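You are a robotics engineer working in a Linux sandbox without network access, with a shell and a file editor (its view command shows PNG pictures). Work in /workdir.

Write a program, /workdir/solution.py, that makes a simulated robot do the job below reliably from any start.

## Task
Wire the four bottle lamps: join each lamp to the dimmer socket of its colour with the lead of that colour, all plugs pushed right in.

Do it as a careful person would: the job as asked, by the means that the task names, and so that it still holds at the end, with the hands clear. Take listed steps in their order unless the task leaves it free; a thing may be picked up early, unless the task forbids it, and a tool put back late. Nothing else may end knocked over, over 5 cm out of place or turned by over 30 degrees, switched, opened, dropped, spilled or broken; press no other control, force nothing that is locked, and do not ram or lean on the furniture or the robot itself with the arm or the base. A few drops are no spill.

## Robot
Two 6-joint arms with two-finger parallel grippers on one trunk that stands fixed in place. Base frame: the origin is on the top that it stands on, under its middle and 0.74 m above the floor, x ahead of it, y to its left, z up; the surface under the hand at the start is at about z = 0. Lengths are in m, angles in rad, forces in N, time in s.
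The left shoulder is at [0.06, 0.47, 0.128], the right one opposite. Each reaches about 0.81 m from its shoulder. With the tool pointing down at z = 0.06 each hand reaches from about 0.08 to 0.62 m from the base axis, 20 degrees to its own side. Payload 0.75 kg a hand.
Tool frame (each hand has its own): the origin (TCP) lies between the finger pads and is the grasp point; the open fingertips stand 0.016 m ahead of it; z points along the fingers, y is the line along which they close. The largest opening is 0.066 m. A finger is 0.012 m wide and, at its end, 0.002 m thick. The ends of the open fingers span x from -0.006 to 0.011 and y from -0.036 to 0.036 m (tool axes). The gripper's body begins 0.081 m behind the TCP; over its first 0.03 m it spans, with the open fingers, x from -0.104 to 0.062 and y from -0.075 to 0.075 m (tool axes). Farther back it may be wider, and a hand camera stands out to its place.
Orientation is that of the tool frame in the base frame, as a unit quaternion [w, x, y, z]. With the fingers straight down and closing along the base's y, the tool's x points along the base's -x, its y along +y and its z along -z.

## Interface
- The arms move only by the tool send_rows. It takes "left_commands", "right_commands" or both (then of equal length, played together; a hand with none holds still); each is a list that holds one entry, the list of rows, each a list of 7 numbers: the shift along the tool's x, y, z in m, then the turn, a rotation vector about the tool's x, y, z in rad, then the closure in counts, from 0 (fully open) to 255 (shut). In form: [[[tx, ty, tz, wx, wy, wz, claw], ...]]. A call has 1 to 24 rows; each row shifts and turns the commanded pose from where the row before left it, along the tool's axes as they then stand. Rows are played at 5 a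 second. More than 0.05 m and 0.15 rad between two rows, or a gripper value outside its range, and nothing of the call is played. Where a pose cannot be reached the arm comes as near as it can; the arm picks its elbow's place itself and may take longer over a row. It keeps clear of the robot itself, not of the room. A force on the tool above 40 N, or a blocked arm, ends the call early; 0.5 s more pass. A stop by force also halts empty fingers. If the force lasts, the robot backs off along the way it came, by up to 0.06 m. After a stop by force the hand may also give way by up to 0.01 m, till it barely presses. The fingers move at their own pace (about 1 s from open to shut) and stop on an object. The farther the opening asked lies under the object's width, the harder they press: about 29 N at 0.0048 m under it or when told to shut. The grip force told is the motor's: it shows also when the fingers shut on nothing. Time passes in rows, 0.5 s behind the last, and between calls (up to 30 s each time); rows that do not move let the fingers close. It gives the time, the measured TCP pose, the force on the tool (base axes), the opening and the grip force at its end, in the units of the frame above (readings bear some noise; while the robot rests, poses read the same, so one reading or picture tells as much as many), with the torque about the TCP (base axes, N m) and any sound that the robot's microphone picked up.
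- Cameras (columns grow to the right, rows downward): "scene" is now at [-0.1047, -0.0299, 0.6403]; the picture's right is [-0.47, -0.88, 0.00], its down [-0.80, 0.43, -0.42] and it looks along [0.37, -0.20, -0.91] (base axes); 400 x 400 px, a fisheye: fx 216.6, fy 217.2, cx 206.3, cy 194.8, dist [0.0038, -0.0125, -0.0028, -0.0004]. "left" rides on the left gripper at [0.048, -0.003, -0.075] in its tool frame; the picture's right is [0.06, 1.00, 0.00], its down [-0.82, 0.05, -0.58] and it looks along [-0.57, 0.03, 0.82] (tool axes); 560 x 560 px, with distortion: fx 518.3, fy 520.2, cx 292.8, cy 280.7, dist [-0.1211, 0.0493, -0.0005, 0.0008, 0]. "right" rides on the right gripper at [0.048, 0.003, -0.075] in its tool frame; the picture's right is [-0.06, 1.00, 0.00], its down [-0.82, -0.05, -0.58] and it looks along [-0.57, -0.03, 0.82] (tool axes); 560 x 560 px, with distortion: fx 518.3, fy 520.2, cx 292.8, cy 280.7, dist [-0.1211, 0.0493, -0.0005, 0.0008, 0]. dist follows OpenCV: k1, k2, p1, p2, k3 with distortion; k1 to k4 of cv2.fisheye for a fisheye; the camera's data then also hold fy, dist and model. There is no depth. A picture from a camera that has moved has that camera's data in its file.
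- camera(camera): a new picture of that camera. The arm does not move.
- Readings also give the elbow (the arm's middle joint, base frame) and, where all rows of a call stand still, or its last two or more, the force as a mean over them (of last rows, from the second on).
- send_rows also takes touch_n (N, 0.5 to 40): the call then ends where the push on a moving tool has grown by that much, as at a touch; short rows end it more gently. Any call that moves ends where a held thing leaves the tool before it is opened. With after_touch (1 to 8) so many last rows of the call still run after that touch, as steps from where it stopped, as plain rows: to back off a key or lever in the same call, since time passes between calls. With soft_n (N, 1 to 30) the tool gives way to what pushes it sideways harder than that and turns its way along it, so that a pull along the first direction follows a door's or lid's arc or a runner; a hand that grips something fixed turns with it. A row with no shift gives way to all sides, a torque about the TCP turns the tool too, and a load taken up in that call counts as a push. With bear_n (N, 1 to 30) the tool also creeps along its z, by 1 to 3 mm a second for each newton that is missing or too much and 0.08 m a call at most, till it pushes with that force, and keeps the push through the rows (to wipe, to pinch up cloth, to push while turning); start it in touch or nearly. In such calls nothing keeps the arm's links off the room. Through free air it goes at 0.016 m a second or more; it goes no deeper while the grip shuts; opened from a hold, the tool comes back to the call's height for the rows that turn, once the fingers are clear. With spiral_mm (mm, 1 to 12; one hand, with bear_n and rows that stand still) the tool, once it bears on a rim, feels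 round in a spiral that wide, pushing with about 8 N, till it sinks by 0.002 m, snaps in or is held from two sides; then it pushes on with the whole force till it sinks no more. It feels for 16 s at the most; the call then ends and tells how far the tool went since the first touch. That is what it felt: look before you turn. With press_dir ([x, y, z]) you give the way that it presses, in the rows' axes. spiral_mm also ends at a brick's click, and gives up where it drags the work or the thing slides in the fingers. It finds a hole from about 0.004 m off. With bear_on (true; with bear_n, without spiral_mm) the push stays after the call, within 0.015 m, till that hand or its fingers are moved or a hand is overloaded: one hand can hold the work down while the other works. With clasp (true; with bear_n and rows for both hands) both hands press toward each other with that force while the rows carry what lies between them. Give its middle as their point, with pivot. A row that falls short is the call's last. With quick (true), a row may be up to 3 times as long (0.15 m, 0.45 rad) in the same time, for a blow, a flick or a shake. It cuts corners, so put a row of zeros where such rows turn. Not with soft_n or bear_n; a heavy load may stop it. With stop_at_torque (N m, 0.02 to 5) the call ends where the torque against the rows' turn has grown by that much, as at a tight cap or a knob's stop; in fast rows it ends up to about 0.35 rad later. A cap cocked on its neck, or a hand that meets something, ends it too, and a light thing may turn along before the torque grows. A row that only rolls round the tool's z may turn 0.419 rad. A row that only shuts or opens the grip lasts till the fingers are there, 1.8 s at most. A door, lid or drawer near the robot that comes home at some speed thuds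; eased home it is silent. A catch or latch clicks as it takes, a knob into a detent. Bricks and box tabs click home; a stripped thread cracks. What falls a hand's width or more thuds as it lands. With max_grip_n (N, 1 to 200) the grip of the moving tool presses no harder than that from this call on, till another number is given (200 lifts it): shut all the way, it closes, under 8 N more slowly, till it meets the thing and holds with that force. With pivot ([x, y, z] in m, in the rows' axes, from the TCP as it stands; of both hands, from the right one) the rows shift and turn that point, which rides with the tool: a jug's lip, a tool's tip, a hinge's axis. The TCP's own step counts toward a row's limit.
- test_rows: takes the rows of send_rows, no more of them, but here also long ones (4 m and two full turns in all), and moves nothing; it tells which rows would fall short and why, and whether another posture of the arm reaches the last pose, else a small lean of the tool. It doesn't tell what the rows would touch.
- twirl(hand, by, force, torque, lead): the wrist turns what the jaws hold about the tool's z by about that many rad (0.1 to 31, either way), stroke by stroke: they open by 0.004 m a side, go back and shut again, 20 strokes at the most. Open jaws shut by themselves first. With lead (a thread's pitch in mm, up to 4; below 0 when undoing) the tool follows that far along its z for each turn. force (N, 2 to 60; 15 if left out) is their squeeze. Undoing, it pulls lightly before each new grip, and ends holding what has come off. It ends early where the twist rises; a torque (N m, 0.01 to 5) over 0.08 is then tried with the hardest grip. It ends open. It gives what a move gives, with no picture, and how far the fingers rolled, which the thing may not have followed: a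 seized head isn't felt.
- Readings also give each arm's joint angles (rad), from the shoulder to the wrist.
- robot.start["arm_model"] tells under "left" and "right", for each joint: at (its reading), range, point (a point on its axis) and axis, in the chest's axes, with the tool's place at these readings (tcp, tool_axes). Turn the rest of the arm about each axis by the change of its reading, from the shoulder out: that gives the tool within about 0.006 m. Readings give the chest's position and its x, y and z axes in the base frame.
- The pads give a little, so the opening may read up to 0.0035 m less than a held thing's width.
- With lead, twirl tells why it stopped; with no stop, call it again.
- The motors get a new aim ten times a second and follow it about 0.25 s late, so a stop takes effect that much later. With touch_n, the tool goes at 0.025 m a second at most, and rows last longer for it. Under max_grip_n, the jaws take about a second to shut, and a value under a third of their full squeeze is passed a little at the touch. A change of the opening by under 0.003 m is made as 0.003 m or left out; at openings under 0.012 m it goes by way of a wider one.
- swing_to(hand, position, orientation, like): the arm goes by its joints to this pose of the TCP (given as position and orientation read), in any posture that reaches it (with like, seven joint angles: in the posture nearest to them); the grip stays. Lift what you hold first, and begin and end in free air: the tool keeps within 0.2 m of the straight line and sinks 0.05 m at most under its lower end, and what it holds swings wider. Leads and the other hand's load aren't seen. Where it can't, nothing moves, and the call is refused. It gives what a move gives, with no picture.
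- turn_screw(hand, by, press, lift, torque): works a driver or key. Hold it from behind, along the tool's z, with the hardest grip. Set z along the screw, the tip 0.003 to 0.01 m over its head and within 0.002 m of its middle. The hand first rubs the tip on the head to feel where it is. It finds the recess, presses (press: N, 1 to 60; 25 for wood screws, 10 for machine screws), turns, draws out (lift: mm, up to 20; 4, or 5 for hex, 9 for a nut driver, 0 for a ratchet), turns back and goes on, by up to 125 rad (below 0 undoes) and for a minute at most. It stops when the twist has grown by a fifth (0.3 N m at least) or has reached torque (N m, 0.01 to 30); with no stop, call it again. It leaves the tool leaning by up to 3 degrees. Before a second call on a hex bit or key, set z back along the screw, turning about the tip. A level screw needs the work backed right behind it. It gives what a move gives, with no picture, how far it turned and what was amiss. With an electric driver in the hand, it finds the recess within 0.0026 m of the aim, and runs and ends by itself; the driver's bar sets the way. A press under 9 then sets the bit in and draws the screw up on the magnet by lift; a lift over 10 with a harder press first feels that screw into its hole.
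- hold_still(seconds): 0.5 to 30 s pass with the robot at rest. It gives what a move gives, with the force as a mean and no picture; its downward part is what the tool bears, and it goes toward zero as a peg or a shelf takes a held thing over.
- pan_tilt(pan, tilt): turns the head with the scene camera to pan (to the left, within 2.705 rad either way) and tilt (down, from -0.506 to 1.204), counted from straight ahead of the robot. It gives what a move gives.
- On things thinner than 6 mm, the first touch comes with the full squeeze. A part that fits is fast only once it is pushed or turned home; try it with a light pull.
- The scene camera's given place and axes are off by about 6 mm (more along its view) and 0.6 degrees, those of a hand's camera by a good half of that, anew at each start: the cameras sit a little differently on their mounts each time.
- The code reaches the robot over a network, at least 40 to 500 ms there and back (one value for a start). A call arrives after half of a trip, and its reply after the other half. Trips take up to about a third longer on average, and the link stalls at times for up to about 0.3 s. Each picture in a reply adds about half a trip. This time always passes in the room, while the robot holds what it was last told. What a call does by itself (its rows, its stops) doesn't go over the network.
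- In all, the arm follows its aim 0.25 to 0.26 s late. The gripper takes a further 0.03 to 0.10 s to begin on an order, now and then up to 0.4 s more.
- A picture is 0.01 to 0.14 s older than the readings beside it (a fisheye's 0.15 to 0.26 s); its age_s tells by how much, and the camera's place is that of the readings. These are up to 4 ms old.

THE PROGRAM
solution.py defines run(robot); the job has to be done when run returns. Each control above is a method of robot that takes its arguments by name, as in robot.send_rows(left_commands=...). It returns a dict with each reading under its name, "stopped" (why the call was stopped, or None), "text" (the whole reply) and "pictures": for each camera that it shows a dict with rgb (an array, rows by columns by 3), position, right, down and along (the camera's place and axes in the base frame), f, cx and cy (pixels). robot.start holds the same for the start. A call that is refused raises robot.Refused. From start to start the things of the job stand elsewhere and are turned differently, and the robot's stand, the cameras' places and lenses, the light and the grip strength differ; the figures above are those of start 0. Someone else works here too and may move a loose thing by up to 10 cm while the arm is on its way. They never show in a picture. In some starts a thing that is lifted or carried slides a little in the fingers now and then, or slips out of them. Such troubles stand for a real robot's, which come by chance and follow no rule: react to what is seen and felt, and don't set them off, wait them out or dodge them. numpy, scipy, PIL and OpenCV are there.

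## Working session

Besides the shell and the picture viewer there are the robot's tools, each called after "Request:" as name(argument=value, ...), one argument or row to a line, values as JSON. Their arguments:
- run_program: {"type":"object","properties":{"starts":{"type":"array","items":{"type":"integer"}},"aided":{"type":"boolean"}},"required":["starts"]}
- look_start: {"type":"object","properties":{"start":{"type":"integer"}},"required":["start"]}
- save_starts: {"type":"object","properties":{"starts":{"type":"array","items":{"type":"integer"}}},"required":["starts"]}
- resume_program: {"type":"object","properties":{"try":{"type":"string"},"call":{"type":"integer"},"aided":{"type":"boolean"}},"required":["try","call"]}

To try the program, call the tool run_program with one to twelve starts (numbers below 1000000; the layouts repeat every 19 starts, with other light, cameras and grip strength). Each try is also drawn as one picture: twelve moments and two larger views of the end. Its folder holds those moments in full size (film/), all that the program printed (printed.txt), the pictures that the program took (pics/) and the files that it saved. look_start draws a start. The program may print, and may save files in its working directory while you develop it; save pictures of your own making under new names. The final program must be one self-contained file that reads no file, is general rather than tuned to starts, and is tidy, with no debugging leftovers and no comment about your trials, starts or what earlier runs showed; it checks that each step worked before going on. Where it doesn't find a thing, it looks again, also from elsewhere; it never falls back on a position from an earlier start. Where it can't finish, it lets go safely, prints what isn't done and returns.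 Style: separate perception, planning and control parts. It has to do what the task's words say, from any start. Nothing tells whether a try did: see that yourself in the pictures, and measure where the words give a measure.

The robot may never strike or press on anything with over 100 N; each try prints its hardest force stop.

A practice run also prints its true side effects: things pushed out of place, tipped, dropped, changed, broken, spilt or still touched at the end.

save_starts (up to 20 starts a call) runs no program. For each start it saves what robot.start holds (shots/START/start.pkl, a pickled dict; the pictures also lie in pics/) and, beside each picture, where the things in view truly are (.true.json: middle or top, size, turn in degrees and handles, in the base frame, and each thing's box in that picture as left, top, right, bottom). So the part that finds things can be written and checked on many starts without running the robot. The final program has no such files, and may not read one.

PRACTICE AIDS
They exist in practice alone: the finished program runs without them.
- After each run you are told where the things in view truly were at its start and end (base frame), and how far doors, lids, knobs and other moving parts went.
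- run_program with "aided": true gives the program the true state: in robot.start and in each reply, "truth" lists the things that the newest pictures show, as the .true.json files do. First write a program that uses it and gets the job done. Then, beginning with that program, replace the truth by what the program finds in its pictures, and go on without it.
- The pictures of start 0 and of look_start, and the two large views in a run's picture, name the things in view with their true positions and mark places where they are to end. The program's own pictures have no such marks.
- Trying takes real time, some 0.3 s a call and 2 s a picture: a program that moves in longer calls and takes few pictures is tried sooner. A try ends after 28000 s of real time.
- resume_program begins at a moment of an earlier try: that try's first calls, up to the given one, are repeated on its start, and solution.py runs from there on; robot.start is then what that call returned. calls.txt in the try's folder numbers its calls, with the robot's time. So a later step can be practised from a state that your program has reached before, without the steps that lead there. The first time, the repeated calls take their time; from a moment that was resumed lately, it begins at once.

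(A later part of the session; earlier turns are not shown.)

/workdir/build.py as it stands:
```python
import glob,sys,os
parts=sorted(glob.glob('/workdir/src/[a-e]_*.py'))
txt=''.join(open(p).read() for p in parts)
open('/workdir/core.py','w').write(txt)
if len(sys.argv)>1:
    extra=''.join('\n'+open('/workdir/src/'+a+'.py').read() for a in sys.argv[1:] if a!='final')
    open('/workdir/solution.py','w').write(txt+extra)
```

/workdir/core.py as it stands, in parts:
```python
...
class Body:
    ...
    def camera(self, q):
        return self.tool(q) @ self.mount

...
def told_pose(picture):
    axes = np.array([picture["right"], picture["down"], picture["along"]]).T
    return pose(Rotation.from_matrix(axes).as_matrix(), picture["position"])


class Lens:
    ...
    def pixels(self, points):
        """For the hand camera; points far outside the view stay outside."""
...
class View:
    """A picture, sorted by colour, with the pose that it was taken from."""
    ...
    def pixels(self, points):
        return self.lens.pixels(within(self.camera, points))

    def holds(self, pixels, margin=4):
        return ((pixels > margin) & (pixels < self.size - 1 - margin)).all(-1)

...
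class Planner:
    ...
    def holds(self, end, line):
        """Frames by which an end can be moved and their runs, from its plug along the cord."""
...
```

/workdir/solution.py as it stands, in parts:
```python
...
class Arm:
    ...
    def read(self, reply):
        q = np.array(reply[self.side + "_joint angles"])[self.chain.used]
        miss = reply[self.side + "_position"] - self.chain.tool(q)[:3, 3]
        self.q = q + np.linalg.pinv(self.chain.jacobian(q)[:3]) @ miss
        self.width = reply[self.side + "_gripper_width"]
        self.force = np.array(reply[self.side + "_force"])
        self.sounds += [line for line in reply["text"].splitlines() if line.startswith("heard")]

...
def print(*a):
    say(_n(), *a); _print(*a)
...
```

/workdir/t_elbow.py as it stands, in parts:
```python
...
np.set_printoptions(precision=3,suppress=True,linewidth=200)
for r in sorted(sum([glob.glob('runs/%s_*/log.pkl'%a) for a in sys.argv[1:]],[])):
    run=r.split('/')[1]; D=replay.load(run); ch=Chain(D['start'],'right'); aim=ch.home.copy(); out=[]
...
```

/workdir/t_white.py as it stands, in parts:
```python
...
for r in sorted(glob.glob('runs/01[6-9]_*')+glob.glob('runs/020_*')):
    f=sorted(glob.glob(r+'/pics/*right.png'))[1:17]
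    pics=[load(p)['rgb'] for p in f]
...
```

View /tmp/ends.png

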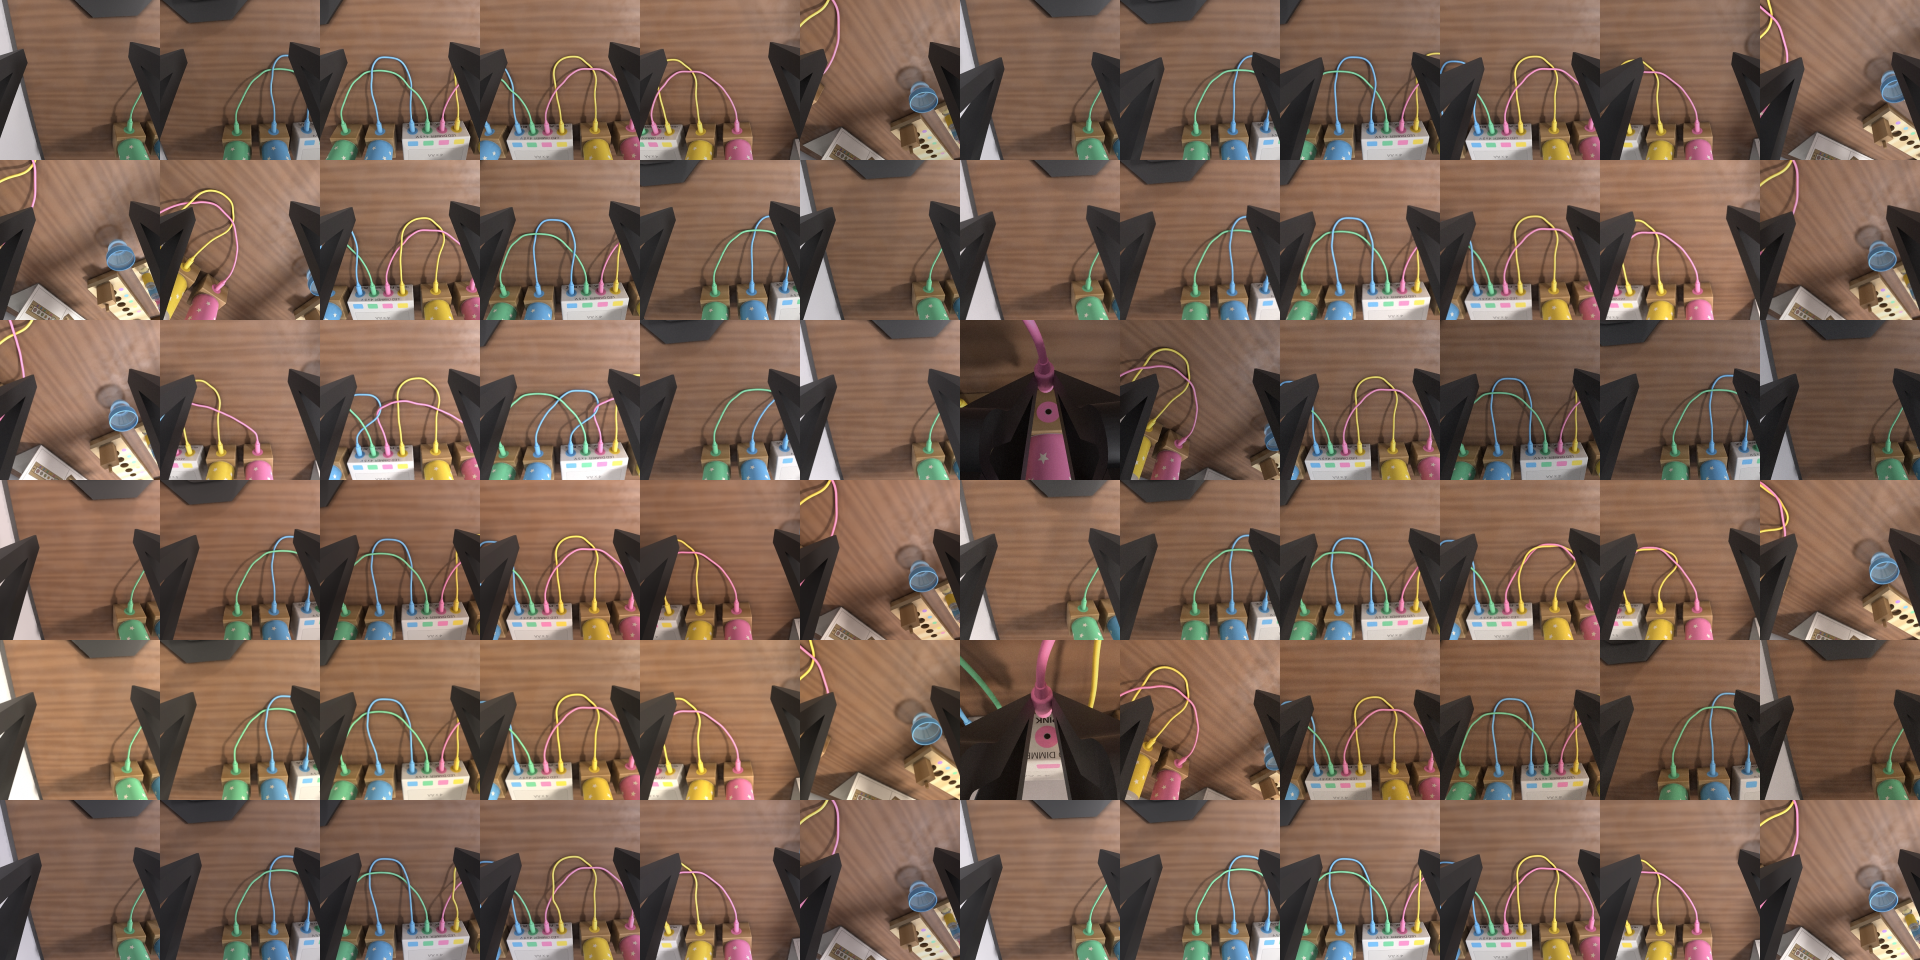

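```bash
cd /workdir && sed -n 200,525p src/c_planning.py
```

```text
    hand can push the held plug in; None if no roll will do."""
    for roll in np.radians([0, 12, -12, 24, -24]):
        socket = level(place, room.row.yaw) @ motion([0, 0, 0, roll, 0, 0])
        poses = [inspecting(socket, held)] + [presenting(socket, held, gap) for gap in (0.02, -0.012)]
        if in_reach(body, poses) and room.admits(poses[-1], finger_points(RELEASE), 0.001):
            return socket
    return None


def hanging(first, second):
    """Points along the cord between two plugs, as a smooth curve of its length."""
    t = np.linspace(0, 1, 60)[:, None]
    blend = t * t * (3 - 2 * t)
    chord = (1 - blend) * first[:3, 3] + blend * second[:3, 3]
    bulge = -3 * t * (1 - t) * ((1 - t) * first[:3, 0] + t * second[:3, 0])
    curves = chord + np.arange(0.02, 0.3, 0.01)[:, None, None] * bulge
    lengths = np.linalg.norm(np.diff(curves, axis=1), axis=2).sum(1)
    return curves[np.abs(lengths - CORD_LENGTH - 2 * PLUG_HALF).argmin()]


@dataclass(eq=False)
class End:
    """An end of a lead that has yet to go in; plug is None where the plug is hidden."""
    colour: str
    frame: np.ndarray
    plug: Plug
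    socket: tuple = None

    @property
    def place(self):
        return self.frame[:3, 3]


@dataclass
class Grip:
    end: End
    frame: np.ndarray       # of the plug or the cord, x toward the pin
    run: float              # from the plug along the cord; 0 on the plug
    offset: np.ndarray      # of the fingers from that frame
    opening: float
    tilt: float
    flip: bool
    cost: float

    @property
    def tool(self):
        return gripping(self.frame @ self.offset, self.tilt, self.flip)

    def held(self, tool):
        """The frame in the tool's axes once the closing fingers have drawn it into line."""
        frame = np.linalg.inv(tool) @ self.frame @ pose(self.offset[:3, :3])
        frame[1, 3] = 0.0
        return frame @ pose(place=(0.0015, 0, -0.0005))     # closing squeezes it forward a little


@dataclass
class Step:
    """Take a grip, then plug in or, given a way, lay the lead down at its end."""
    grip: Grip
    way: list = None


class Planner:
    """Chooses the next step: a plug that can go in as it lies, else a move
    that brings one to a free place within reach.  tried lists the grips that
    put no plug in."""

    MOVE_COST = 2.0
    TILTS = {40: 0.0, 30: 0.0, 20: 0.1, 47: 0.4}        # degrees: cost
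    MOVE_TILTS = {15: 0.0, 30: 0.02, 0: 0.04, 42: 0.06, -15: 0.08}
    TURNS = {0: 0.0, 12: 0.1, -12: 0.1, 24: 0.3, -24: 0.3}
    SLIDES = {-0.002: 0.0, -0.007: 0.12, 0.003: 0.2}    # along the plug: cost

    def __init__(self, body, q, room, sockets, plugged, plugs, tried):
        self.body, self.q, self.room = body, q, room
        self.table, self.row = room.table, room.row
        self.sockets, self.plugged, self.tried = sockets, plugged, tried
        self.ends = [end for colour in COLOURS for end in self.loose_ends(colour, plugs[colour])]

    def anchors(self, colour):
        """The frames of the lead's plugs that are in."""
        return [self.row.seated(self.sockets[name]) for name in self.plugged if name[0] == colour]

    def loose_ends(self, colour, plugs):
        """The lead's loose ends, each paired with the empty socket on its own side."""
        empty = [name for name in self.sockets if name[0] == colour and name not in self.plugged]
        ends = [End(colour, plug.frame, plug) for plug in plugs]
        known = [end.frame for end in ends] + self.anchors(colour) or [self.table.some_cord(colour)]
        while len(ends) < len(empty) and known[-1] is not None:
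            known.append(self.table.far_end(colour, known[-1]))
            if known[-1] is not None:
                ends.append(End(colour, known[-1] @ pose(place=(0.02, 0, 0)), None))
        side = self.row.frame[:3, 1]
        ends.sort(key=lambda end: end.place @ side)
        for end, name in zip(ends, sorted(empty, key=lambda name: self.sockets[name] @ side)):
            end.socket = name
        return ends

    def tries_at(self, place):
        return sum(np.linalg.norm((place - grip.frame[:3, 3])[:2]) < 0.015 for grip in self.tried)

    def at_row(self, place):
        return within(self.row.frame, place)[0] > -0.045

    def next_step(self):
        """Ends at the row or by an arch come early, as each plug that goes
        in leaves less room for them."""
        table, trouble = self.table, self.troubles()
        tries = Counter(grip.end.socket for grip in self.tried)
        grips = [grip for grip in map(self.plugging_grip, self.ends) if grip]
        clear = {grip.end: grip for grip in grips
                 if not table.overhung(grip.end.colour, grip.frame) or tries[grip.end.socket] % 4 == 3}

        def cost(end):
            urgent = self.at_row(end.place) or table.near_arch(end.frame, 0.024)
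            if end in clear:
                own = trouble[end] + clear[end].cost
            else:
                own = min(trouble.values()) + (0 if urgent else self.MOVE_COST + (end.plug is None))
            return own - 0.6 * urgent + 0.4 * max(tries[end.socket] - 1, 0)

        for end in sorted(self.ends, key=cost):
            step = Step(clear[end]) if end in clear else self.move(end)
            if step:
                return step
        return Step(grips[0]) if grips else None

    # ---- the order

    def troubles(self):
        """For each end, the trouble to be expected if it goes in next and the
        others follow in their best order: cords that come to lie over loose
        plugs, and leads that are drawn out from under loose ones."""
        covering = {colour: self.table.covering(colour) for colour in COLOURS}

        @lru_cache(None)
        def hindrance(end, colour, done):
            loose = [other.frame for other in self.ends if other.colour == colour and other not in done]
            frames = self.anchors(colour) + [self.row.seated(self.sockets[other.socket]) for other in done] + loose
            cord = hanging(*frames) if done and len(frames) == 2 else self.table.places[self.table.leads[colour]]
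            gap = np.linalg.norm((cord - end.place)[:, :2], axis=1).min(initial=1.0)
            drawn_along = bool(loose) and colour in covering[end.colour]
            return np.clip((0.032 - gap) / 0.02, 0, 1) + 0.3 * drawn_along + 0.05 * (len(loose) == 1)

        def crossing(end, other):
            socket = self.sockets[end.socket]
            beside = (other.place - socket) @ unit(self.sockets[other.socket] - socket)
            return np.clip((0.03 - beside) / 0.02, 0, 1)

        @lru_cache(None)
        def trouble(end, done):
            now = sum(hindrance(end, colour, frozenset(other for other in done if other.colour == colour))
                      for colour in COLOURS if colour != end.colour)
            done |= {end}
            rest = [other for other in self.ends if other not in done]
            now += sum(crossing(end, other) for other in rest if other.colour == end.colour)
            return now + min((trouble(other, done) for other in rest), default=0.0)

        return {end: trouble(end, frozenset()) for end in self.ends}

    # ---- grips

    def grips(self, end, frame, run, tilts, flips):
        """Grips on a plug or a cord whose fingertips land on bare table, or at
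        least beside it; the best first."""
        found = []
        slides = {0.0: 0.0} if run else self.SLIDES
        for slide, turn in product(slides, self.TURNS):
            offset = level((slide, 0, 0), np.radians(turn))
            radius = (CORD_RADIUS if run else PLUG_RADIUS) + 0.009 * abs(offset[1, 0])
            spare = self.table.free_beside(end.colour, frame @ offset, radius) - radius
            if spare.min() < (0.003 if run else -0.002):
                continue
            right, left = radius + np.clip(spare - 0.003, 0.0015, 0.007)
            offset = offset @ pose(place=(0, (left - right) / 2, 0))
            cost = slides[slide] + self.TURNS[turn] + np.maximum(0.006 - spare, 0).sum() / 0.01
            found += [Grip(end, frame, run, offset, left + right, np.radians(tilt), flip, cost + tilts[tilt])
                      for tilt, flip in product(tilts, flips)]
        return sorted(found, key=lambda grip: grip.cost)

    def feasible(self, grip):
        tool = grip.tool
        return (in_reach(self.body, [shifted(tool, rise * UP) for rise in (0.0, HOVER, CARRY)])
                and self.room.admits(tool, finger_points(grip.opening)))

    def goes_in(self, grip):
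        place = self.sockets[grip.end.socket]
        return approach(self.body, self.room, place, grip.held(grip.tool)) is not None

    def reach(self, grip):
        """The joint angles once the grip is taken, or None if there is no way to it."""
        tool, fingers = grip.tool, finger_points(grip.opening)
        found = route(self.body, self.room, self.q, shifted(tool, CARRY * UP), fingers)
        return found and passable(self.body, self.room, found[1], [tool], fingers)

    def plugging_grip(self, end):
        """The best grip with which the plug can go straight in, or None."""
        if not end.plug or self.tries_at(end.place) > 1:
            return None
        grips = self.grips(end, end.frame, 0.0, self.TILTS, [False])
        good = (grip for grip in grips if self.feasible(grip) and self.goes_in(grip))
        return next((grip for grip in islice(good, 4) if self.reach(grip) is not None), None)

    # ---- moves

    def holds(self, end, line):
        """Frames by which an end can be moved and their runs, from its plug along the cord."""
        table, found = self.table, []
        if end.plug and self.tries_at(end.place) < 3:
            found.append((end.frame, 0.0))
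        own = table.places[table.leads[end.colour]]
        for k in range(4 if end.plug else 5, min(len(line) - 1, 25)):
            frame = cord_among(own, line[k], yaw_of(line[k - 1] - line[k + 1]))
            if frame is not None and not self.tries_at(line[k]):
                found.append((frame, k * LINK))
        return [(frame, run) for frame, run in found if not table.overhung(end.colour, frame)]

    def room_for(self, end, line):
        """A function that gives the cost of having the end's plug lie in a frame."""
        table = self.table
        staying = table.leads[end.colour] & (table.distances(table.drawn([line[:20]])) > 0.01) | table.arches
        room = table.distances(table.others[end.colour] | table.clutter | ~table.seen)
        room = np.minimum(room, table.distances(staying) + 0.006)
        plug = np.c_[np.linspace(-0.035, 0.025, 7), np.zeros((7, 2))]

        def cost(frame):
            place = frame[:3, 3]
            free = min(room[table.cells(apply(frame, plug))].min(), 0.03)
            cramped = max(within(self.row.frame, place)[0] + 0.06, 0)
            astray = np.linalg.norm(place - self.sockets[end.socket])
            return 0.4 * astray + 4 * cramped - 8 * free + 0.1 * self.tries_at(place)

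        return cost

    def spots(self, end, lying_cost):
        """Frames on free table from which the plug can go in however it turns, the best first."""
        scored = []
        for x, y, turn in product(np.arange(-0.07, -0.21, -0.02), np.arange(*self.row.ends, 0.01), (0, -0.5, 0.5)):
            frame = self.row.frame @ level((x, y, PLUG_RADIUS), turn)
            far = np.linalg.norm(frame[:3, 3] - end.place)
            twist = abs(wrap(yaw_of(frame[:3, 0]) - yaw_of(end.frame[:3, 0])))
            if far > 0.03:
                scored.append((lying_cost(frame) + far + 0.02 * twist, frame))

        def usable(frame):
            grips = (Grip(end, frame, 0.0, level((0, 0, 0), np.radians(turn)), 0.026, np.radians(tilt), False, 0.0)
                     for turn in self.TURNS for tilt in self.TILTS)
            return any(self.feasible(grip) and self.goes_in(grip) for grip in grips)

        found = []
        for _, frame in sorted(scored, key=lambda entry: entry[0])[:300]:
            if len(found) < 8 and all(np.linalg.norm(frame[:3, 3] - other[:3, 3]) > 0.015 for other in found):
                if all(usable(frame @ level((-0.01, 0, 0), turn)) for turn in (-0.4, 0.4)):
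                    found.append(frame)
        return found

    def slack(self, end, run, places):
        """Whether the cord reaches from a plug that is in to these places."""
        far = [np.linalg.norm(places - apply(anchor, (-0.04, 0, 0)), axis=-1) for anchor in self.anchors(end.colour)]
        return np.max([np.zeros(np.shape(places)[:-1])] + far, 0) < CORD_LENGTH - 0.03 - run

    def layings(self, grip, spots):
        """Ways for a hand that holds the plug, or the cord close behind it, to
        lay it on a spot.  A plug that is hemmed in is first drawn back along its cord."""
        lift = (0.025 if grip.run else CARRY) * UP
        hemmed_in = grip.run and (self.at_row(grip.end.place) or self.table.overhung(grip.end.colour, grip.end.frame))
        back = shifted(grip.tool, 0.004 * UP - 0.05 * heading(yaw_of(grip.frame[:3, 0])))
        start = [back, shifted(back, lift)] if hemmed_in else [shifted(grip.tool, lift)]
        for spot, ease in product(spots, (0.0, 0.3) if grip.run else (0.0,)):
            laid = spot @ pose(place=(-grip.run, 0, 0))
            down = shifted(gripping(laid, grip.tilt - ease, grip.flip), 0.002 * UP)
            way = start + [shifted(down, lift + min(grip.run, 0.02) * laid[:3, 0]), down]
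            pads = np.array([apply(tool, PAD) for tool in way])
            if self.slack(grip.end, grip.run, pads).all() and not (grip.run and self.over_arch(pads)):
                yield way

    def over_arch(self, places):
        """Whether a way through these places crosses a plugged cord where it stands high."""
        return self.table.arches[self.table.cells(np.linspace(places[:-1], places[1:], 100))].any()

    def tugs(self, end, holds, lying_cost):
        """Pulls that draw the cord taut and its plug to a freer place, the best
        first: the run of the hold, and the shift."""
        shifts = np.vstack([far * heading(np.radians(np.arange(0, 360, 20))) for far in np.arange(0.03, 0.16, 0.015)])
        scored = []
        for frame, run in holds:
            goals = frame[:3, 3] + shifts
            useful = self.slack(end, run, goals) & (np.linalg.norm(end.place - goals, axis=1) > run + 0.015)
            for goal in goals[useful & self.table.seen[self.table.cells(goals)]]:
                shift, lying = goal - frame[:3, 3], level(goal, yaw_of(end.place - goal)) @ pose(place=(run, 0, 0))
                if not self.over_arch(frame[:3, 3] + [[0, 0, 0], 1.2 * shift]):
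                    scored.append((lying_cost(lying) + 0.3 * np.linalg.norm(shift) + 0.3 * run, run, shift))
        return [(run, shift) for _, run, shift in sorted(scored, key=lambda entry: entry[0])]

    def move(self, end):
        """Lay the end on a good spot; where no hold is near enough to its plug
        for that, tug at the cord."""
        line = self.table.cord_from(end.colour, end.frame)
        holds, lying_cost = self.holds(end, line), self.room_for(end, line)
        frames = {run: frame for frame, run in holds}

        @lru_cache(None)
        def reached(run):
            grips = filter(self.feasible, self.grips(end, frames[run], run, self.MOVE_TILTS, [False, True]))
            return [(grip, q) for grip in islice(grips, 5) for q in [self.reach(grip)] if q is not None]

        def works(grip, q, way):
            return (in_reach(self.body, way)
                    and passable(self.body, self.room, q, way, finger_points(grip.opening)) is not None)

        spots = self.spots(end, lying_cost)
        for run in (run for run in frames if run < 0.065):
            for grip, q in reached(run):
                for way in self.layings(grip, spots):
                    if works(grip, q, way):
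                        return Step(grip, way)
        tugs = self.tugs(end, [(frame, run) for frame, run in holds if run], lying_cost)
        for run, shift in islice((tug for tug in tugs if reached(tug[0])), 300):
            for grip, q in reached(run):
                way = [shifted(grip.tool, step) for step in (0.014 * UP, shift + 0.014 * UP, shift + 0.004 * UP)]
                if works(grip, q, way):
                    return Step(grip, way)
        return None
```

```bash
cd /workdir && python3 build.py final && cp solution.py final_v7.py && rm -rf src_v7 && cp -r src src_v7 && (python3 -m pyflakes solution.py 2>&1 | head); grep -nE "open\(|pickle|truth|import os|trial|practice|debug|start [0-9]" solution.py; awk 'length>120' solution.py | wc -l; wc -l solution.py; md5sum solution.py; python3 - <<'EOF'
import ast,re
s=open('/workdir/solution.py').read(); t=ast.parse(s)
names=[n.name for n in ast.walk(t) if isinstance(n,(ast.FunctionDef,ast.ClassDef))]+[x.id for n in t.body if isinstance(n,ast.Assign) for x in ast.walk(n.targets[0]) if isinstance(x,ast.Name)]
print('unused:',[n for n in names if len(re.findall(r'\b'+n+r'\b',s))<2])
print([ (n,n%19) for n in range(40001,40013)])
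EOF
```

```text
python3.13: No module named pyflakes
0
1867 solution.py
b1e2e6f1446758f3858c5732a671cd1f  solution.py
unused: []
[(40001, 6), (40002, 7), (40003, 8), (40004, 9), (40005, 10), (40006, 11), (40007, 12), (40008, 13), (40009, 14), (40010, 15), (40011, 16), (40012, 17)]
```

Request:
run_program(
  starts=[40001,40002,40003,40004,40005,40006,40007,40008,40009,40010,40011,40012],
)

```text
start 40001: the program ran to its end; ended at 653 s after 562 calls; force stops 0; side effects: none; picture: runs/027_start40001/film.png
truly, at the start (base frame, m): pink lead middle [0.234, -0.107, 0.004]; yellow lead middle [0.242, -0.086, 0.003]; blue lead middle [0.237, -0.261, 0.003]; blue plug middle [0.325, -0.333, 0.006], turned -104.0 degrees; green lead middle [0.207, -0.324, 0.004]; green plug middle [0.301, -0.387, 0.006], turned -100.0 degrees; sorter base middle [0.315, 0.39, 0.051], turned -90.0 degrees; coin sorter leaflet middle [0.584, 0.39, 0.133], turned -90.0 degrees; green coin tube middle [0.208, 0.498, 0.035], turned 90.0 degrees; purple coin tube middle [0.208, 0.444, 0.035], turned 90.0 degrees; pink coin tube middle [0.208, 0.39, 0.035], turned 90.0 degrees; tube holder middle [0.208, 0.39, 0.007], turned -90.0 degrees; blue coin tube middle [0.208, 0.336, 0.035], turned 90.0 degrees; yellow coin tube middle [0.208, 0.282, 0.035], turned 90.0 degrees; bottle-top hopper middle [0.235, 0.175, 0.028], turned 90.0 degrees
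truly, at the end (base frame, m): pink lead middle [0.315, -0.088, 0.019]; pink plug middle [0.407, -0.192, 0.032], turned -90.0 degrees; yellow lead middle [0.308, -0.1, 0.015]; yellow plug middle [0.407, -0.075, 0.032], turned -89.0 degrees; yellow plug middle [0.406, -0.156, 0.032], turned -89.0 degrees; blue lead middle [0.305, -0.302, 0.017]; blue plug middle [0.406, -0.264, 0.032], turned -90.0 degrees; blue plug middle [0.407, -0.345, 0.033], turned -89.0 degrees; green lead middle [0.314, -0.331, 0.021]; green plug middle [0.407, -0.228, 0.033], turned -89.0 degrees; sorter base middle [0.315, 0.39, 0.051], turned -90.0 degrees; coin sorter leaflet middle [0.584, 0.39, 0.133], turned -90.0 degrees; green coin tube middle [0.208, 0.498, 0.035], turned 90.0 degrees; purple coin tube middle [0.208, 0.444, 0.035], turned 90.0 degrees; pink coin tube middle [0.208, 0.39, 0.035], turned 90.0 degrees; tube holder middle [0.208, 0.39, 0.007], turned -90.0 degrees
setback: the yellow lead is not where it was
setback: the grip on the yellow lead is 0.0 mm wide
All four lamps are wired to the dimmer.

start 40002: the program ran to its end; ended at 700 s after 504 calls; force stops 0; side effects: none; picture: runs/027_start40002/film.png
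truly, at the start (base frame, m): pink lead middle [0.232, 0.091, 0.004]; yellow lead middle [0.278, -0.008, 0.003]; blue lead middle [0.275, -0.286, 0.003]; blue plug middle [0.388, -0.272, 0.006], turned -58.0 degrees; green lead middle [0.244, -0.345, 0.004]; green plug middle [0.311, -0.253, 0.006], turned -60.0 degrees; green plug middle [0.357, -0.336, 0.006], turned -62.0 degrees; coin sorter leaflet middle [0.584, 0.44, 0.133], turned -90.0 degrees; sorter base middle [0.315, 0.44, 0.051], turned -90.0 degrees; pink coin tube middle [0.208, 0.44, 0.035], turned 90.0 degrees; purple coin tube middle [0.208, 0.494, 0.035], turned 90.0 degrees; green coin tube middle [0.208, 0.548, 0.035], turned 90.0 degrees; blue coin tube middle [0.208, 0.386, 0.035], turned 90.0 degrees; tube holder middle [0.208, 0.44, 0.007], turned -90.0 degrees; yellow coin tube middle [0.208, 0.332, 0.035], turned 90.0 degrees; bottle-top hopper middle [0.235, 0.225, 0.028], turned 90.0 degrees
truly, at the end (base frame, m): pink lead middle [0.315, -0.038, 0.02]; pink plug middle [0.407, -0.142, 0.032], turned -91.0 degrees; yellow lead middle [0.305, -0.062, 0.015]; yellow plug middle [0.407, -0.025, 0.032], turned -90.0 degrees; yellow plug middle [0.407, -0.106, 0.032], turned -90.0 degrees; blue lead middle [0.304, -0.258, 0.016]; blue plug middle [0.407, -0.214, 0.032], turned -90.0 degrees; blue plug middle [0.407, -0.295, 0.032], turned -90.0 degrees; green lead middle [0.314, -0.282, 0.022]; green plug middle [0.407, -0.178, 0.032], turned -89.0 degrees; green plug middle [0.406, -0.385, 0.033], turned -91.0 degrees; coin sorter leaflet middle [0.584, 0.44, 0.133], turned -90.0 degrees; sorter base middle [0.315, 0.44, 0.051], turned -90.0 degrees; pink coin tube middle [0.208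, 0.44, 0.035], turned 90.0 degrees; purple coin tube middle [0.208, 0.494, 0.035], turned 90.0 degrees; green coin tube middle [0.208, 0.548, 0.035], turned 90.0 degrees
All four lamps are wired to the dimmer.

start 40003: the program ran to its end; ended at 502 s after 458 calls; force stops 0; side effects: none; picture: runs/027_start40003/film.png
truly, at the start (base frame, m): pink lead middle [0.287, 0.111, 0.003]; yellow lead middle [0.254, -0.207, 0.003]; yellow plug middle [0.361, -0.169, 0.006], turned -95.0 degrees; yellow plug middle [0.352, -0.265, 0.006], turned -95.0 degrees; blue lead middle [0.239, -0.249, 0.004]; blue plug middle [0.344, -0.205, 0.006], turned -92.0 degrees; blue plug middle [0.34, -0.301, 0.006], turned -92.0 degrees; green lead middle [0.273, -0.415, 0.003]; green plug middle [0.359, -0.341, 0.006], turned -74.0 degrees; green plug middle [0.385, -0.434, 0.006], turned -74.0 degrees; sorter base middle [0.315, 0.39, 0.051], turned -90.0 degrees; coin sorter leaflet middle [0.584, 0.39, 0.133], turned -90.0 degrees; green coin tube middle [0.208, 0.498, 0.035], turned 90.0 degrees; purple coin tube middle [0.208, 0.444, 0.035], turned 90.0 degrees; pink coin tube middle [0.208, 0.39, 0.035], turned 90.0 degrees; tube holder middle [0.208, 0.39, 0.007], turned -90.0 degrees
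truly, at the end (base frame, m): pink lead middle [0.315, -0.089, 0.019]; pink plug middle [0.407, -0.192, 0.032], turned -90.0 degrees; yellow lead middle [0.311, -0.143, 0.016]; yellow plug middle [0.407, -0.075, 0.032], turned -90.0 degrees; yellow plug middle [0.407, -0.156, 0.032], turned -90.0 degrees; blue lead middle [0.32, -0.264, 0.018]; blue plug middle [0.407, -0.264, 0.032], turned -91.0 degrees; blue plug middle [0.407, -0.345, 0.033], turned -91.0 degrees; green lead middle [0.314, -0.332, 0.021]; green plug middle [0.407, -0.228, 0.032], turned -90.0 degrees; sorter base middle [0.315, 0.39, 0.051], turned -90.0 degrees; coin sorter leaflet middle [0.584, 0.39, 0.133], turned -90.0 degrees; green coin tube middle [0.208, 0.498, 0.035], turned 90.0 degrees; purple coin tube middle [0.208, 0.444, 0.035], turned 90.0 degrees; pink coin tube middle [0.208, 0.39, 0.035], turned 90.0 degrees; tube holder middle [0.208, 0.39, 0.007], turned -90.0 degrees
All four lamps are wired to the dimmer.

start 40004: the program ran to its end; ended at 618 s after 494 calls; force stops 0; side effects: none; picture: runs/027_start40004/film.png
truly, at the start (base frame, m): pink lead middle [0.165, 0.008, 0.003]; pink plug middle [0.275, 0.039, 0.006], turned -99.0 degrees; yellow lead middle [0.249, -0.157, 0.004]; yellow plug middle [0.355, -0.173, 0.007], turned -72.0 degrees; blue lead middle [0.261, -0.241, 0.004]; blue plug middle [0.37, -0.236, 0.006], turned -112.0 degrees; blue plug middle [0.346, -0.318, 0.006], turned -111.0 degrees; green lead middle [0.343, -0.425, 0.003]; green plug middle [0.452, -0.391, 0.006], turned -98.0 degrees; green plug middle [0.439, -0.486, 0.006], turned -98.0 degrees; sorter base middle [0.315, 0.39, 0.051], turned -90.0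 degrees; coin sorter leaflet middle [0.584, 0.39, 0.133], turned -90.0 degrees; green coin tube middle [0.208, 0.498, 0.035], turned 90.0 degrees; purple coin tube middle [0.208, 0.444, 0.035], turned 90.0 degrees; pink coin tube middle [0.208, 0.39, 0.035], turned 90.0 degrees; tube holder middle [0.208, 0.39, 0.007], turned -90.0 degrees
truly, at the end (base frame, m): pink lead middle [0.315, -0.088, 0.02]; pink plug middle [0.407, -0.192, 0.033], turned -90.0 degrees; yellow lead middle [0.312, -0.144, 0.017]; yellow plug middle [0.407, -0.156, 0.032], turned -90.0 degrees; blue lead middle [0.319, -0.265, 0.018]; blue plug middle [0.407, -0.264, 0.032], turned -90.0 degrees; blue plug middle [0.407, -0.345, 0.033], turned -91.0 degrees; green lead middle [0.314, -0.331, 0.02]; green plug middle [0.407, -0.228, 0.032], turned -90.0 degrees; sorter base middle [0.315, 0.39, 0.051], turned -90.0 degrees; coin sorter leaflet middle [0.584, 0.39, 0.133], turned -90.0 degrees; green coin tube middle [0.208, 0.498, 0.035], turned 90.0 degrees; purple coin tube middle [0.208, 0.444, 0.035], turned 90.0 degrees; pink coin tube middle [0.208, 0.39, 0.035], turned 90.0 degrees; tube holder middle [0.208, 0.39, 0.007], turned -90.0 degrees; blue coin tube middle [0.208, 0.336, 0.035], turned 90.0 degrees
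All four lamps are wired to the dimmer.

start 40005: the program ran to its end; ended at 575 s after 455 calls; force stops 0; side effects: none; picture: runs/027_start40005/film.png
truly, at the start (base frame, m): pink lead middle [0.21, 0.057, 0.003]; yellow lead middle [0.273, -0.136, 0.003]; yellow plug middle [0.38, -0.176, 0.006], turned -86.0 degrees; blue lead middle [0.249, -0.283, 0.003]; blue plug middle [0.35, -0.229, 0.006], turned -87.0 degrees; blue plug middle [0.355, -0.324, 0.006], turned -87.0 degrees; green lead middle [0.141, -0.283, 0.003]; green plug middle [0.254, -0.272, 0.006], turned -109.0 degrees; sorter base middle [0.315, 0.39, 0.051], turned -90.0 degrees; coin sorter leaflet middle [0.584, 0.39, 0.133], turned -90.0 degrees; green coin tube middle [0.208, 0.498, 0.035], turned 90.0 degrees; purple coin tube middle [0.208, 0.444, 0.035], turned 90.0 degrees; pink coin tube middle [0.208, 0.39, 0.035], turned 90.0 degrees; tube holder middle [0.208, 0.39, 0.007], turned -90.0 degrees; blue coin tube middle [0.208, 0.336, 0.035], turned 90.0 degrees; yellow coin tube middle [0.208, 0.282, 0.035], turned 90.0 degrees
truly, at the end (base frame, m): pink lead middle [0.315, -0.089, 0.021]; pink plug middle [0.406, -0.192, 0.033], turned -90.0 degrees; yellow lead middle [0.305, -0.114, 0.016]; yellow plug middle [0.407, -0.075, 0.032], turned -90.0 degrees; yellow plug middle [0.406, -0.156, 0.032], turned -90.0 degrees; blue lead middle [0.304, -0.301, 0.017]; blue plug middle [0.406, -0.264, 0.032], turned -91.0 degrees; blue plug middle [0.406, -0.345, 0.033], turned -90.0 degrees; green lead middle [0.314, -0.331, 0.021]; green plug middle [0.406, -0.228, 0.032], turned -90.0 degrees; sorter base middle [0.315, 0.39, 0.051], turned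 -90.0 degrees; coin sorter leaflet middle [0.584, 0.39, 0.133], turned -90.0 degrees; green coin tube middle [0.208, 0.498, 0.035], turned 90.0 degrees; purple coin tube middle [0.208, 0.444, 0.035], turned 90.0 degrees; pink coin tube middle [0.208, 0.39, 0.035], turned 90.0 degrees; tube holder middle [0.208, 0.39, 0.007], turned -90.0 degrees
All four lamps are wired to the dimmer.

start 40006: the program ran to its end; ended at 805 s after 563 calls; force stops 0; side effects: none; picture: runs/027_start40006/film.png
truly, at the start (base frame, m): pink lead middle [0.153, -0.09, 0.003]; yellow lead middle [0.21, -0.249, 0.003]; yellow plug middle [0.324, -0.291, 0.006], turned -86.0 degrees; blue lead middle [0.199, -0.264, 0.004]; green lead middle [0.294, -0.521, 0.003]; green plug middle [0.373, -0.439, 0.006], turned -69.0 degrees; green plug middle [0.407, -0.528, 0.006], turned -69.0 degrees; coin sorter leaflet middle [0.584, 0.39, 0.133], turned -90.0 degrees; sorter base middle [0.315, 0.39, 0.051], turned -90.0 degrees; green coin tube middle [0.208, 0.498, 0.035], turned 90.0 degrees; purple coin tube middle [0.208, 0.444, 0.035], turned 90.0 degrees; pink coin tube middle [0.208, 0.39, 0.035], turned 90.0 degrees; tube holder middle [0.208, 0.39, 0.007], turned -90.0 degrees; blue coin tube middle [0.208, 0.336, 0.035], turned 90.0 degrees; yellow coin tube middle [0.208, 0.282, 0.035], turned 90.0 degrees; bottle-top hopper middle [0.235, 0.175, 0.028], turned 90.0 degrees
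truly, at the end (base frame, m): pink lead middle [0.316, -0.087, 0.02]; pink plug middle [0.407, -0.192, 0.032], turned -90.0 degrees; yellow lead middle [0.305, -0.116, 0.016]; yellow plug middle [0.407, -0.075, 0.032], turned -90.0 degrees; yellow plug middle [0.407, -0.156, 0.032], turned -90.0 degrees; blue lead middle [0.304, -0.301, 0.016]; blue plug middle [0.407, -0.264, 0.032], turned -91.0 degrees; blue plug middle [0.406, -0.345, 0.032], turned -90.0 degrees; green lead middle [0.314, -0.331, 0.022]; green plug middle [0.407, -0.228, 0.033], turned -90.0 degrees; coin sorter leaflet middle [0.584, 0.39, 0.133], turned -90.0 degrees; sorter base middle [0.315, 0.39, 0.051], turned -90.0 degrees; green coin tube middle [0.208, 0.498, 0.035], turned 90.0 degrees; purple coin tube middle [0.208, 0.444, 0.035], turned 90.0 degrees; pink coin tube middle [0.208, 0.39, 0.035], turned 90.0 degrees; tube holder middle [0.208, 0.39, 0.007], turned -90.0 degrees
All four lamps are wired to the dimmer.

start 40007: the program ran to its end; ended at 682 s after 497 calls; force stops 0; side effects: none; picture: runs/027_start40007/film.png
truly, at the start (base frame, m): pink lead middle [0.274, 0.065, 0.003]; yellow lead middle [0.254, -0.124, 0.003]; blue lead middle [0.28, -0.29, 0.003]; blue plug middle [0.384, -0.335, 0.006], turned -88.0 degrees; green lead middle [0.337, -0.431, 0.003]; green plug middle [0.444, -0.393, 0.006], turned -95.0 degrees; green plug middle [0.435, -0.488, 0.006], turned -95.0 degrees; sorter base middle [0.315, 0.39, 0.051], turned -90.0 degrees; coin sorter leaflet middle [0.584, 0.39, 0.133], turned -90.0 degrees; green coin tube middle [0.208, 0.498, 0.035], turned 90.0 degrees; purple coin tube middle [0.208, 0.444, 0.035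], turned 90.0 degrees; pink coin tube middle [0.208, 0.39, 0.035], turned 90.0 degrees; tube holder middle [0.208, 0.39, 0.007], turned -90.0 degrees; blue coin tube middle [0.208, 0.336, 0.035], turned 90.0 degrees; yellow coin tube middle [0.208, 0.282, 0.035], turned 90.0 degrees; bottle-top hopper middle [0.235, 0.175, 0.028], turned 90.0 degrees
truly, at the end (base frame, m): pink lead middle [0.315, -0.087, 0.02]; pink plug middle [0.407, -0.192, 0.032], turned -91.0 degrees; yellow lead middle [0.305, -0.12, 0.015]; yellow plug middle [0.407, -0.075, 0.032], turned -90.0 degrees; yellow plug middle [0.407, -0.156, 0.032], turned -90.0 degrees; blue lead middle [0.304, -0.302, 0.016]; blue plug middle [0.407, -0.264, 0.032], turned -91.0 degrees; blue plug middle [0.406, -0.345, 0.032], turned -90.0 degrees; green lead middle [0.314, -0.33, 0.021]; green plug middle [0.406, -0.228, 0.032], turned -90.0 degrees; sorter base middle [0.315, 0.39, 0.051], turned -90.0 degrees; coin sorter leaflet middle [0.584, 0.39, 0.133], turned -90.0 degrees; green coin tube middle [0.208, 0.498, 0.035], turned 90.0 degrees; purple coin tube middle [0.208, 0.444, 0.035], turned 90.0 degrees; pink coin tube middle [0.208, 0.39, 0.035], turned 90.0 degrees; tube holder middle [0.208, 0.39, 0.007], turned -90.0 degrees
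All four lamps are wired to the dimmer.

start 40008: the program ran to its end; ended at 799 s after 502 calls; force stops 0; side effects: none; picture: runs/027_start40008/film.png
truly, at the start (base frame, m): pink lead middle [0.245, 0.032, 0.003]; pink plug middle [0.309, 0.125, 0.006], turned -60.0 degrees; yellow lead middle [0.244, -0.109, 0.004]; blue lead middle [0.245, -0.106, 0.005]; blue plug middle [0.327, -0.185, 0.006], turned -114.0 degrees; green lead middle [0.216, -0.282, 0.003]; green plug middle [0.325, -0.252, 0.006], turned -99.0 degrees; green plug middle [0.31, -0.346, 0.006], turned -99.0 degrees; coin sorter leaflet middle [0.584, 0.44, 0.133], turned -90.0 degrees; sorter base middle [0.315, 0.44, 0.051], turned -90.0 degrees; pink coin tube middle [0.208, 0.44, 0.035], turned 90.0 degrees; purple coin tube middle [0.208, 0.494, 0.035], turned 90.0 degrees; green coin tube middle [0.208, 0.548, 0.035], turned 90.0 degrees; blue coin tube middle [0.208, 0.386, 0.035], turned 90.0 degrees; tube holder middle [0.208, 0.44, 0.007], turned -90.0 degrees; yellow coin tube middle [0.208, 0.332, 0.035], turned 90.0 degrees
truly, at the end (base frame, m): pink lead middle [0.315, -0.039, 0.021]; pink plug middle [0.407, -0.142, 0.032], turned -90.0 degrees; yellow lead middle [0.304, -0.065, 0.016]; yellow plug middle [0.406, -0.025, 0.032], turned -90.0 degrees; yellow plug middle [0.407, -0.106, 0.032], turned -90.0 degrees; blue lead middle [0.305, -0.25, 0.016]; blue plug middle [0.407, -0.214, 0.032], turned -91.0 degrees; blue plug middle [0.407, -0.295, 0.032], turned -90.0 degrees; green lead middle [0.314, -0.28, 0.021]; green plug middle [0.407, -0.178, 0.032], turned -90.0 degrees; coin sorter leaflet middle [0.584, 0.44, 0.133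], turned -90.0 degrees; sorter base middle [0.315, 0.44, 0.051], turned -90.0 degrees; pink coin tube middle [0.208, 0.44, 0.035], turned 90.0 degrees; purple coin tube middle [0.208, 0.494, 0.035], turned 90.0 degrees; green coin tube middle [0.208, 0.548, 0.035], turned 90.0 degrees; blue coin tube middle [0.208, 0.386, 0.035], turned 90.0 degrees
All four lamps are wired to the dimmer.

start 40009: the program ran to its end; ended at 897 s after 660 calls; force stops 0; side effects: none; picture: runs/027_start40009/film.png
truly, at the start (base frame, m): pink lead middle [0.167, -0.109, 0.005]; yellow lead middle [0.276, -0.072, 0.003]; blue lead middle [0.202, -0.213, 0.004]; green lead middle [0.256, -0.411, 0.003]; green plug middle [0.354, -0.353, 0.006], turned -84.0 degrees; green plug middle [0.363, -0.448, 0.006], turned -84.0 degrees; sorter base middle [0.315, 0.39, 0.051], turned -90.0 degrees; coin sorter leaflet middle [0.584, 0.39, 0.133], turned -90.0 degrees; green coin tube middle [0.208, 0.498, 0.035], turned 90.0 degrees; purple coin tube middle [0.208, 0.444, 0.035], turned 90.0 degrees; pink coin tube middle [0.208, 0.39, 0.035], turned 90.0 degrees; tube holder middle [0.208, 0.39, 0.007], turned -90.0 degrees; blue coin tube middle [0.208, 0.336, 0.035], turned 90.0 degrees; yellow coin tube middle [0.208, 0.282, 0.035], turned 90.0 degrees; bottle-top hopper middle [0.235, 0.175, 0.028], turned 90.0 degrees
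truly, at the end (base frame, m): pink lead middle [0.315, -0.088, 0.02]; pink plug middle [0.407, -0.192, 0.032], turned -91.0 degrees; yellow lead middle [0.305, -0.111, 0.016]; yellow plug middle [0.407, -0.075, 0.032], turned -91.0 degrees; yellow plug middle [0.407, -0.156, 0.032], turned -90.0 degrees; blue lead middle [0.306, -0.293, 0.018]; blue plug middle [0.406, -0.264, 0.033], turned -91.0 degrees; blue plug middle [0.407, -0.345, 0.032], turned -90.0 degrees; green lead middle [0.316, -0.33, 0.016]; green plug middle [0.407, -0.228, 0.032], turned -90.0 degrees; green plug middle [0.407, -0.435, 0.032], turned -90.0 degrees; sorter base middle [0.315, 0.39, 0.051], turned -90.0 degrees; coin sorter leaflet middle [0.584, 0.39, 0.133], turned -90.0 degrees; green coin tube middle [0.208, 0.498, 0.035], turned 90.0 degrees; purple coin tube middle [0.208, 0.444, 0.035], turned 90.0 degrees; pink coin tube middle [0.208, 0.39, 0.035], turned 90.0 degrees
setback: there is no free way
All four lamps are wired to the dimmer.

start 40010: the program ran to its end; ended at 488 s after 450 calls; force stops 0; side effects: none; picture: runs/027_start40010/film.png
truly, at the start (base frame, m): pink lead middle [0.268, -0.006, 0.003]; pink plug middle [0.368, 0.051, 0.006], turned -85.0 degrees; yellow lead middle [0.204, -0.255, 0.004]; yellow plug middle [0.301, -0.187, 0.006], turned -76.0 degrees; yellow plug middle [0.307, -0.271, 0.006], turned -68.0 degrees; blue lead middle [0.255, -0.259, 0.003]; blue plug middle [0.366, -0.237, 0.006], turned -107.0 degrees; blue plug middle [0.341, -0.338, 0.006], turned -107.0 degrees; green lead middle [0.239, -0.506, 0.003]; green plug middle [0.307, -0.414, 0.006], turned -62.0 degrees; green plug middle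 [0.352, -0.499, 0.006], turned -62.0 degrees; sorter base middle [0.315, 0.39, 0.051], turned -90.0 degrees; coin sorter leaflet middle [0.584, 0.39, 0.133], turned -90.0 degrees; green coin tube middle [0.208, 0.498, 0.035], turned 90.0 degrees; purple coin tube middle [0.208, 0.444, 0.035], turned 90.0 degrees; pink coin tube middle [0.208, 0.39, 0.035], turned 90.0 degrees
truly, at the end (base frame, m): pink lead middle [0.314, -0.089, 0.019]; pink plug middle [0.406, 0.015, 0.031], turned -90.0 degrees; pink plug middle [0.407, -0.192, 0.032], turned -91.0 degrees; yellow lead middle [0.305, -0.115, 0.015]; yellow plug middle [0.407, -0.075, 0.031], turned -90.0 degrees; yellow plug middle [0.407, -0.156, 0.032], turned -90.0 degrees; blue lead middle [0.305, -0.305, 0.016]; blue plug middle [0.407, -0.264, 0.032], turned -91.0 degrees; blue plug middle [0.406, -0.345, 0.033], turned -90.0 degrees; green lead middle [0.314, -0.33, 0.022]; green plug middle [0.407, -0.228, 0.033], turned -91.0 degrees; sorter base middle [0.315, 0.39, 0.051], turned -90.0 degrees; coin sorter leaflet middle [0.584, 0.39, 0.133], turned -90.0 degrees; green coin tube middle [0.208, 0.498, 0.035], turned 90.0 degrees; purple coin tube middle [0.208, 0.444, 0.035], turned 90.0 degrees; pink coin tube middle [0.208, 0.39, 0.035], turned 90.0 degrees
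All four lamps are wired to the dimmer.

start 40011: the program ran to its end; ended at 677 s after 549 calls; force stops 0; side effects: none; picture: runs/027_start40011/film.png
truly, at the start (base frame, m): pink lead middle [0.287, -0.025, 0.003]; yellow lead middle [0.198, -0.185, 0.003]; blue lead middle [0.275, -0.369, 0.003]; blue plug middle [0.379, -0.323, 0.006], turned -91.0 degrees; blue plug middle [0.378, -0.419, 0.006], turned -91.0 degrees; green lead middle [0.249, -0.317, 0.004]; green plug middle [0.359, -0.279, 0.006], turned -98.0 degrees; green plug middle [0.346, -0.374, 0.006], turned -98.0 degrees; coin sorter leaflet middle [0.584, 0.39, 0.133], turned -90.0 degrees; sorter base middle [0.315, 0.39, 0.051], turned -90.0 degrees; green coin tube middle [0.208, 0.498, 0.035], turned 90.0 degrees; purple coin tube middle [0.208, 0.444, 0.035], turned 90.0 degrees; pink coin tube middle [0.208, 0.39, 0.035], turned 90.0 degrees; tube holder middle [0.208, 0.39, 0.007], turned -90.0 degrees; blue coin tube middle [0.208, 0.336, 0.035], turned 90.0 degrees; yellow coin tube middle [0.208, 0.282, 0.035], turned 90.0 degrees
truly, at the end (base frame, m): pink lead middle [0.314, -0.088, 0.02]; pink plug middle [0.406, -0.192, 0.032], turned -91.0 degrees; yellow lead middle [0.305, -0.113, 0.016]; yellow plug middle [0.407, -0.075, 0.032], turned -90.0 degrees; yellow plug middle [0.406, -0.156, 0.032], turned -91.0 degrees; blue lead middle [0.307, -0.317, 0.014]; blue plug middle [0.406, -0.264, 0.033], turned -91.0 degrees; blue plug middle [0.406, -0.345, 0.031], turned -89.0 degrees; green lead middle [0.315, -0.332, 0.022]; green plug middle [0.406, -0.228, 0.033], turned -91.0 degrees; green plug middle [0.406, -0.435, 0.033],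 turned -91.0 degrees; coin sorter leaflet middle [0.584, 0.39, 0.133], turned -90.0 degrees; sorter base middle [0.315, 0.39, 0.051], turned -90.0 degrees; green coin tube middle [0.208, 0.498, 0.035], turned 90.0 degrees; purple coin tube middle [0.208, 0.444, 0.035], turned 90.0 degrees; pink coin tube middle [0.208, 0.39, 0.035], turned 90.0 degrees
All four lamps are wired to the dimmer.

start 40012: the program ran to its end; ended at 546 s after 494 calls; force stops 0; side effects: none; picture: runs/027_start40012/film.png
truly, at the start (base frame, m): pink lead middle [0.232, -0.04, 0.003]; yellow lead middle [0.263, -0.192, 0.003]; yellow plug middle [0.376, -0.192, 0.006], turned -115.0 degrees; yellow plug middle [0.337, -0.28, 0.006], turned -113.0 degrees; blue lead middle [0.194, -0.277, 0.004]; blue plug middle [0.293, -0.216, 0.006], turned -83.0 degrees; blue plug middle [0.3, -0.321, 0.006], turned -88.0 degrees; green lead middle [0.27, -0.492, 0.003]; green plug middle [0.347, -0.408, 0.006], turned -68.0 degrees; green plug middle [0.384, -0.497, 0.006], turned -68.0 degrees; coin sorter leaflet middle [0.584, 0.39, 0.133], turned -90.0 degrees; sorter base middle [0.315, 0.39, 0.051], turned -90.0 degrees; green coin tube middle [0.208, 0.498, 0.035], turned 90.0 degrees; purple coin tube middle [0.208, 0.444, 0.035], turned 90.0 degrees; pink coin tube middle [0.208, 0.39, 0.035], turned 90.0 degrees; tube holder middle [0.208, 0.39, 0.007], turned -90.0 degrees
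truly, at the end (base frame, m): pink lead middle [0.315, -0.086, 0.018]; pink plug middle [0.406, -0.192, 0.032], turned -91.0 degrees; yellow lead middle [0.305, -0.12, 0.017]; yellow plug middle [0.407, -0.075, 0.032], turned -90.0 degrees; yellow plug middle [0.407, -0.156, 0.032], turned -90.0 degrees; blue lead middle [0.305, -0.306, 0.016]; blue plug middle [0.407, -0.264, 0.032], turned -91.0 degrees; blue plug middle [0.406, -0.345, 0.032], turned -90.0 degrees; green lead middle [0.314, -0.331, 0.022]; green plug middle [0.407, -0.228, 0.033], turned -89.0 degrees; coin sorter leaflet middle [0.584, 0.39, 0.133], turned -90.0 degrees; sorter base middle [0.315, 0.39, 0.051], turned -90.0 degrees; green coin tube middle [0.208, 0.498, 0.035], turned 90.0 degrees; purple coin tube middle [0.208, 0.444, 0.035], turned 90.0 degrees; pink coin tube middle [0.208, 0.39, 0.035], turned 90.0 degrees; tube holder middle [0.208, 0.39, 0.007], turned -90.0 degrees
All four lamps are wired to the dimmer.
```

```bash
cd /workdir && cat > v_end.py <<'EOF'
import sys,glob,json,cv2,numpy as np
from core import *
def load(p):
    d=json.load(open(p[:-4]+'.json')); d['rgb']=cv2.imread(p)[...,::-1]; return d
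rows=[]
for r in sorted(glob.glob('runs/%s_*'%sys.argv[1])):
    n=int(r.split('start')[1]); y0=-0.16 if n%19 in (1,3,7,13) else -0.21
    pics=[load(p) for p in sorted(glob.glob(r+'/pics/*right.png'))[-6:]]
    vs=[View(p,told_pose(p)) for p in pics]; tiles=[]
    for dy,c in ((-0.225,'green'),(-0.135,'blue'),(0.135,'yellow'),(0.225,'pink')):
        px=[v.pixels(np.array([0.41,y0+dy,0.032])) for v in vs]
        k=int(np.argmin([abs(p[0]-290)+1000*(not v.holds(p,5)) +1000*(v.camera[2,3]<0.2) for p,v in zip(px,vs)]))
        im=np.pad(pics[k]['rgb'],((100,100),(100,100),(0,0))); x,y=(px[k]+100).astype(int)
        tiles.append(cv2.resize(im[y-85:y+75,x-70:x+70],(140,160)))
    t=np.hstack(tiles+[np.zeros((160,10,3),np.uint8)]); cv2.putText(t,str(n),(2,14),0,0.5,(255,255,255),1); rows.append(t)
while len(rows)%3: rows.append(rows[0]*0)
cv2.imwrite('/tmp/ends.png',np.vstack([np.hstack(rows[i:i+3]) for i in range(0,len(rows),3)])[...,::-1])
EOF
python3 v_end.py 027; for r in runs/027_*; do echo -n "$(basename $r) "; grep -oE "snap|pop|thud|crack" $r/calls.txt | sort | uniq -c | tr '\n' ' '; echo; done; tail -3 runs/027_start40001/calls.txt | cut -c1-200; md5sum solution.py
```

```text
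027_start40001 
027_start40002 
027_start40003 
027_start40004 
027_start40005 
027_start40006 
027_start40007 
027_start40008 
027_start40009 
027_start40010 
027_start40011 
027_start40012 
560 648.9 s camera
561 649.6 s test_rows
562 652.8 s send_rows
b1e2e6f1446758f3858c5732a671cd1f  solution.py
```

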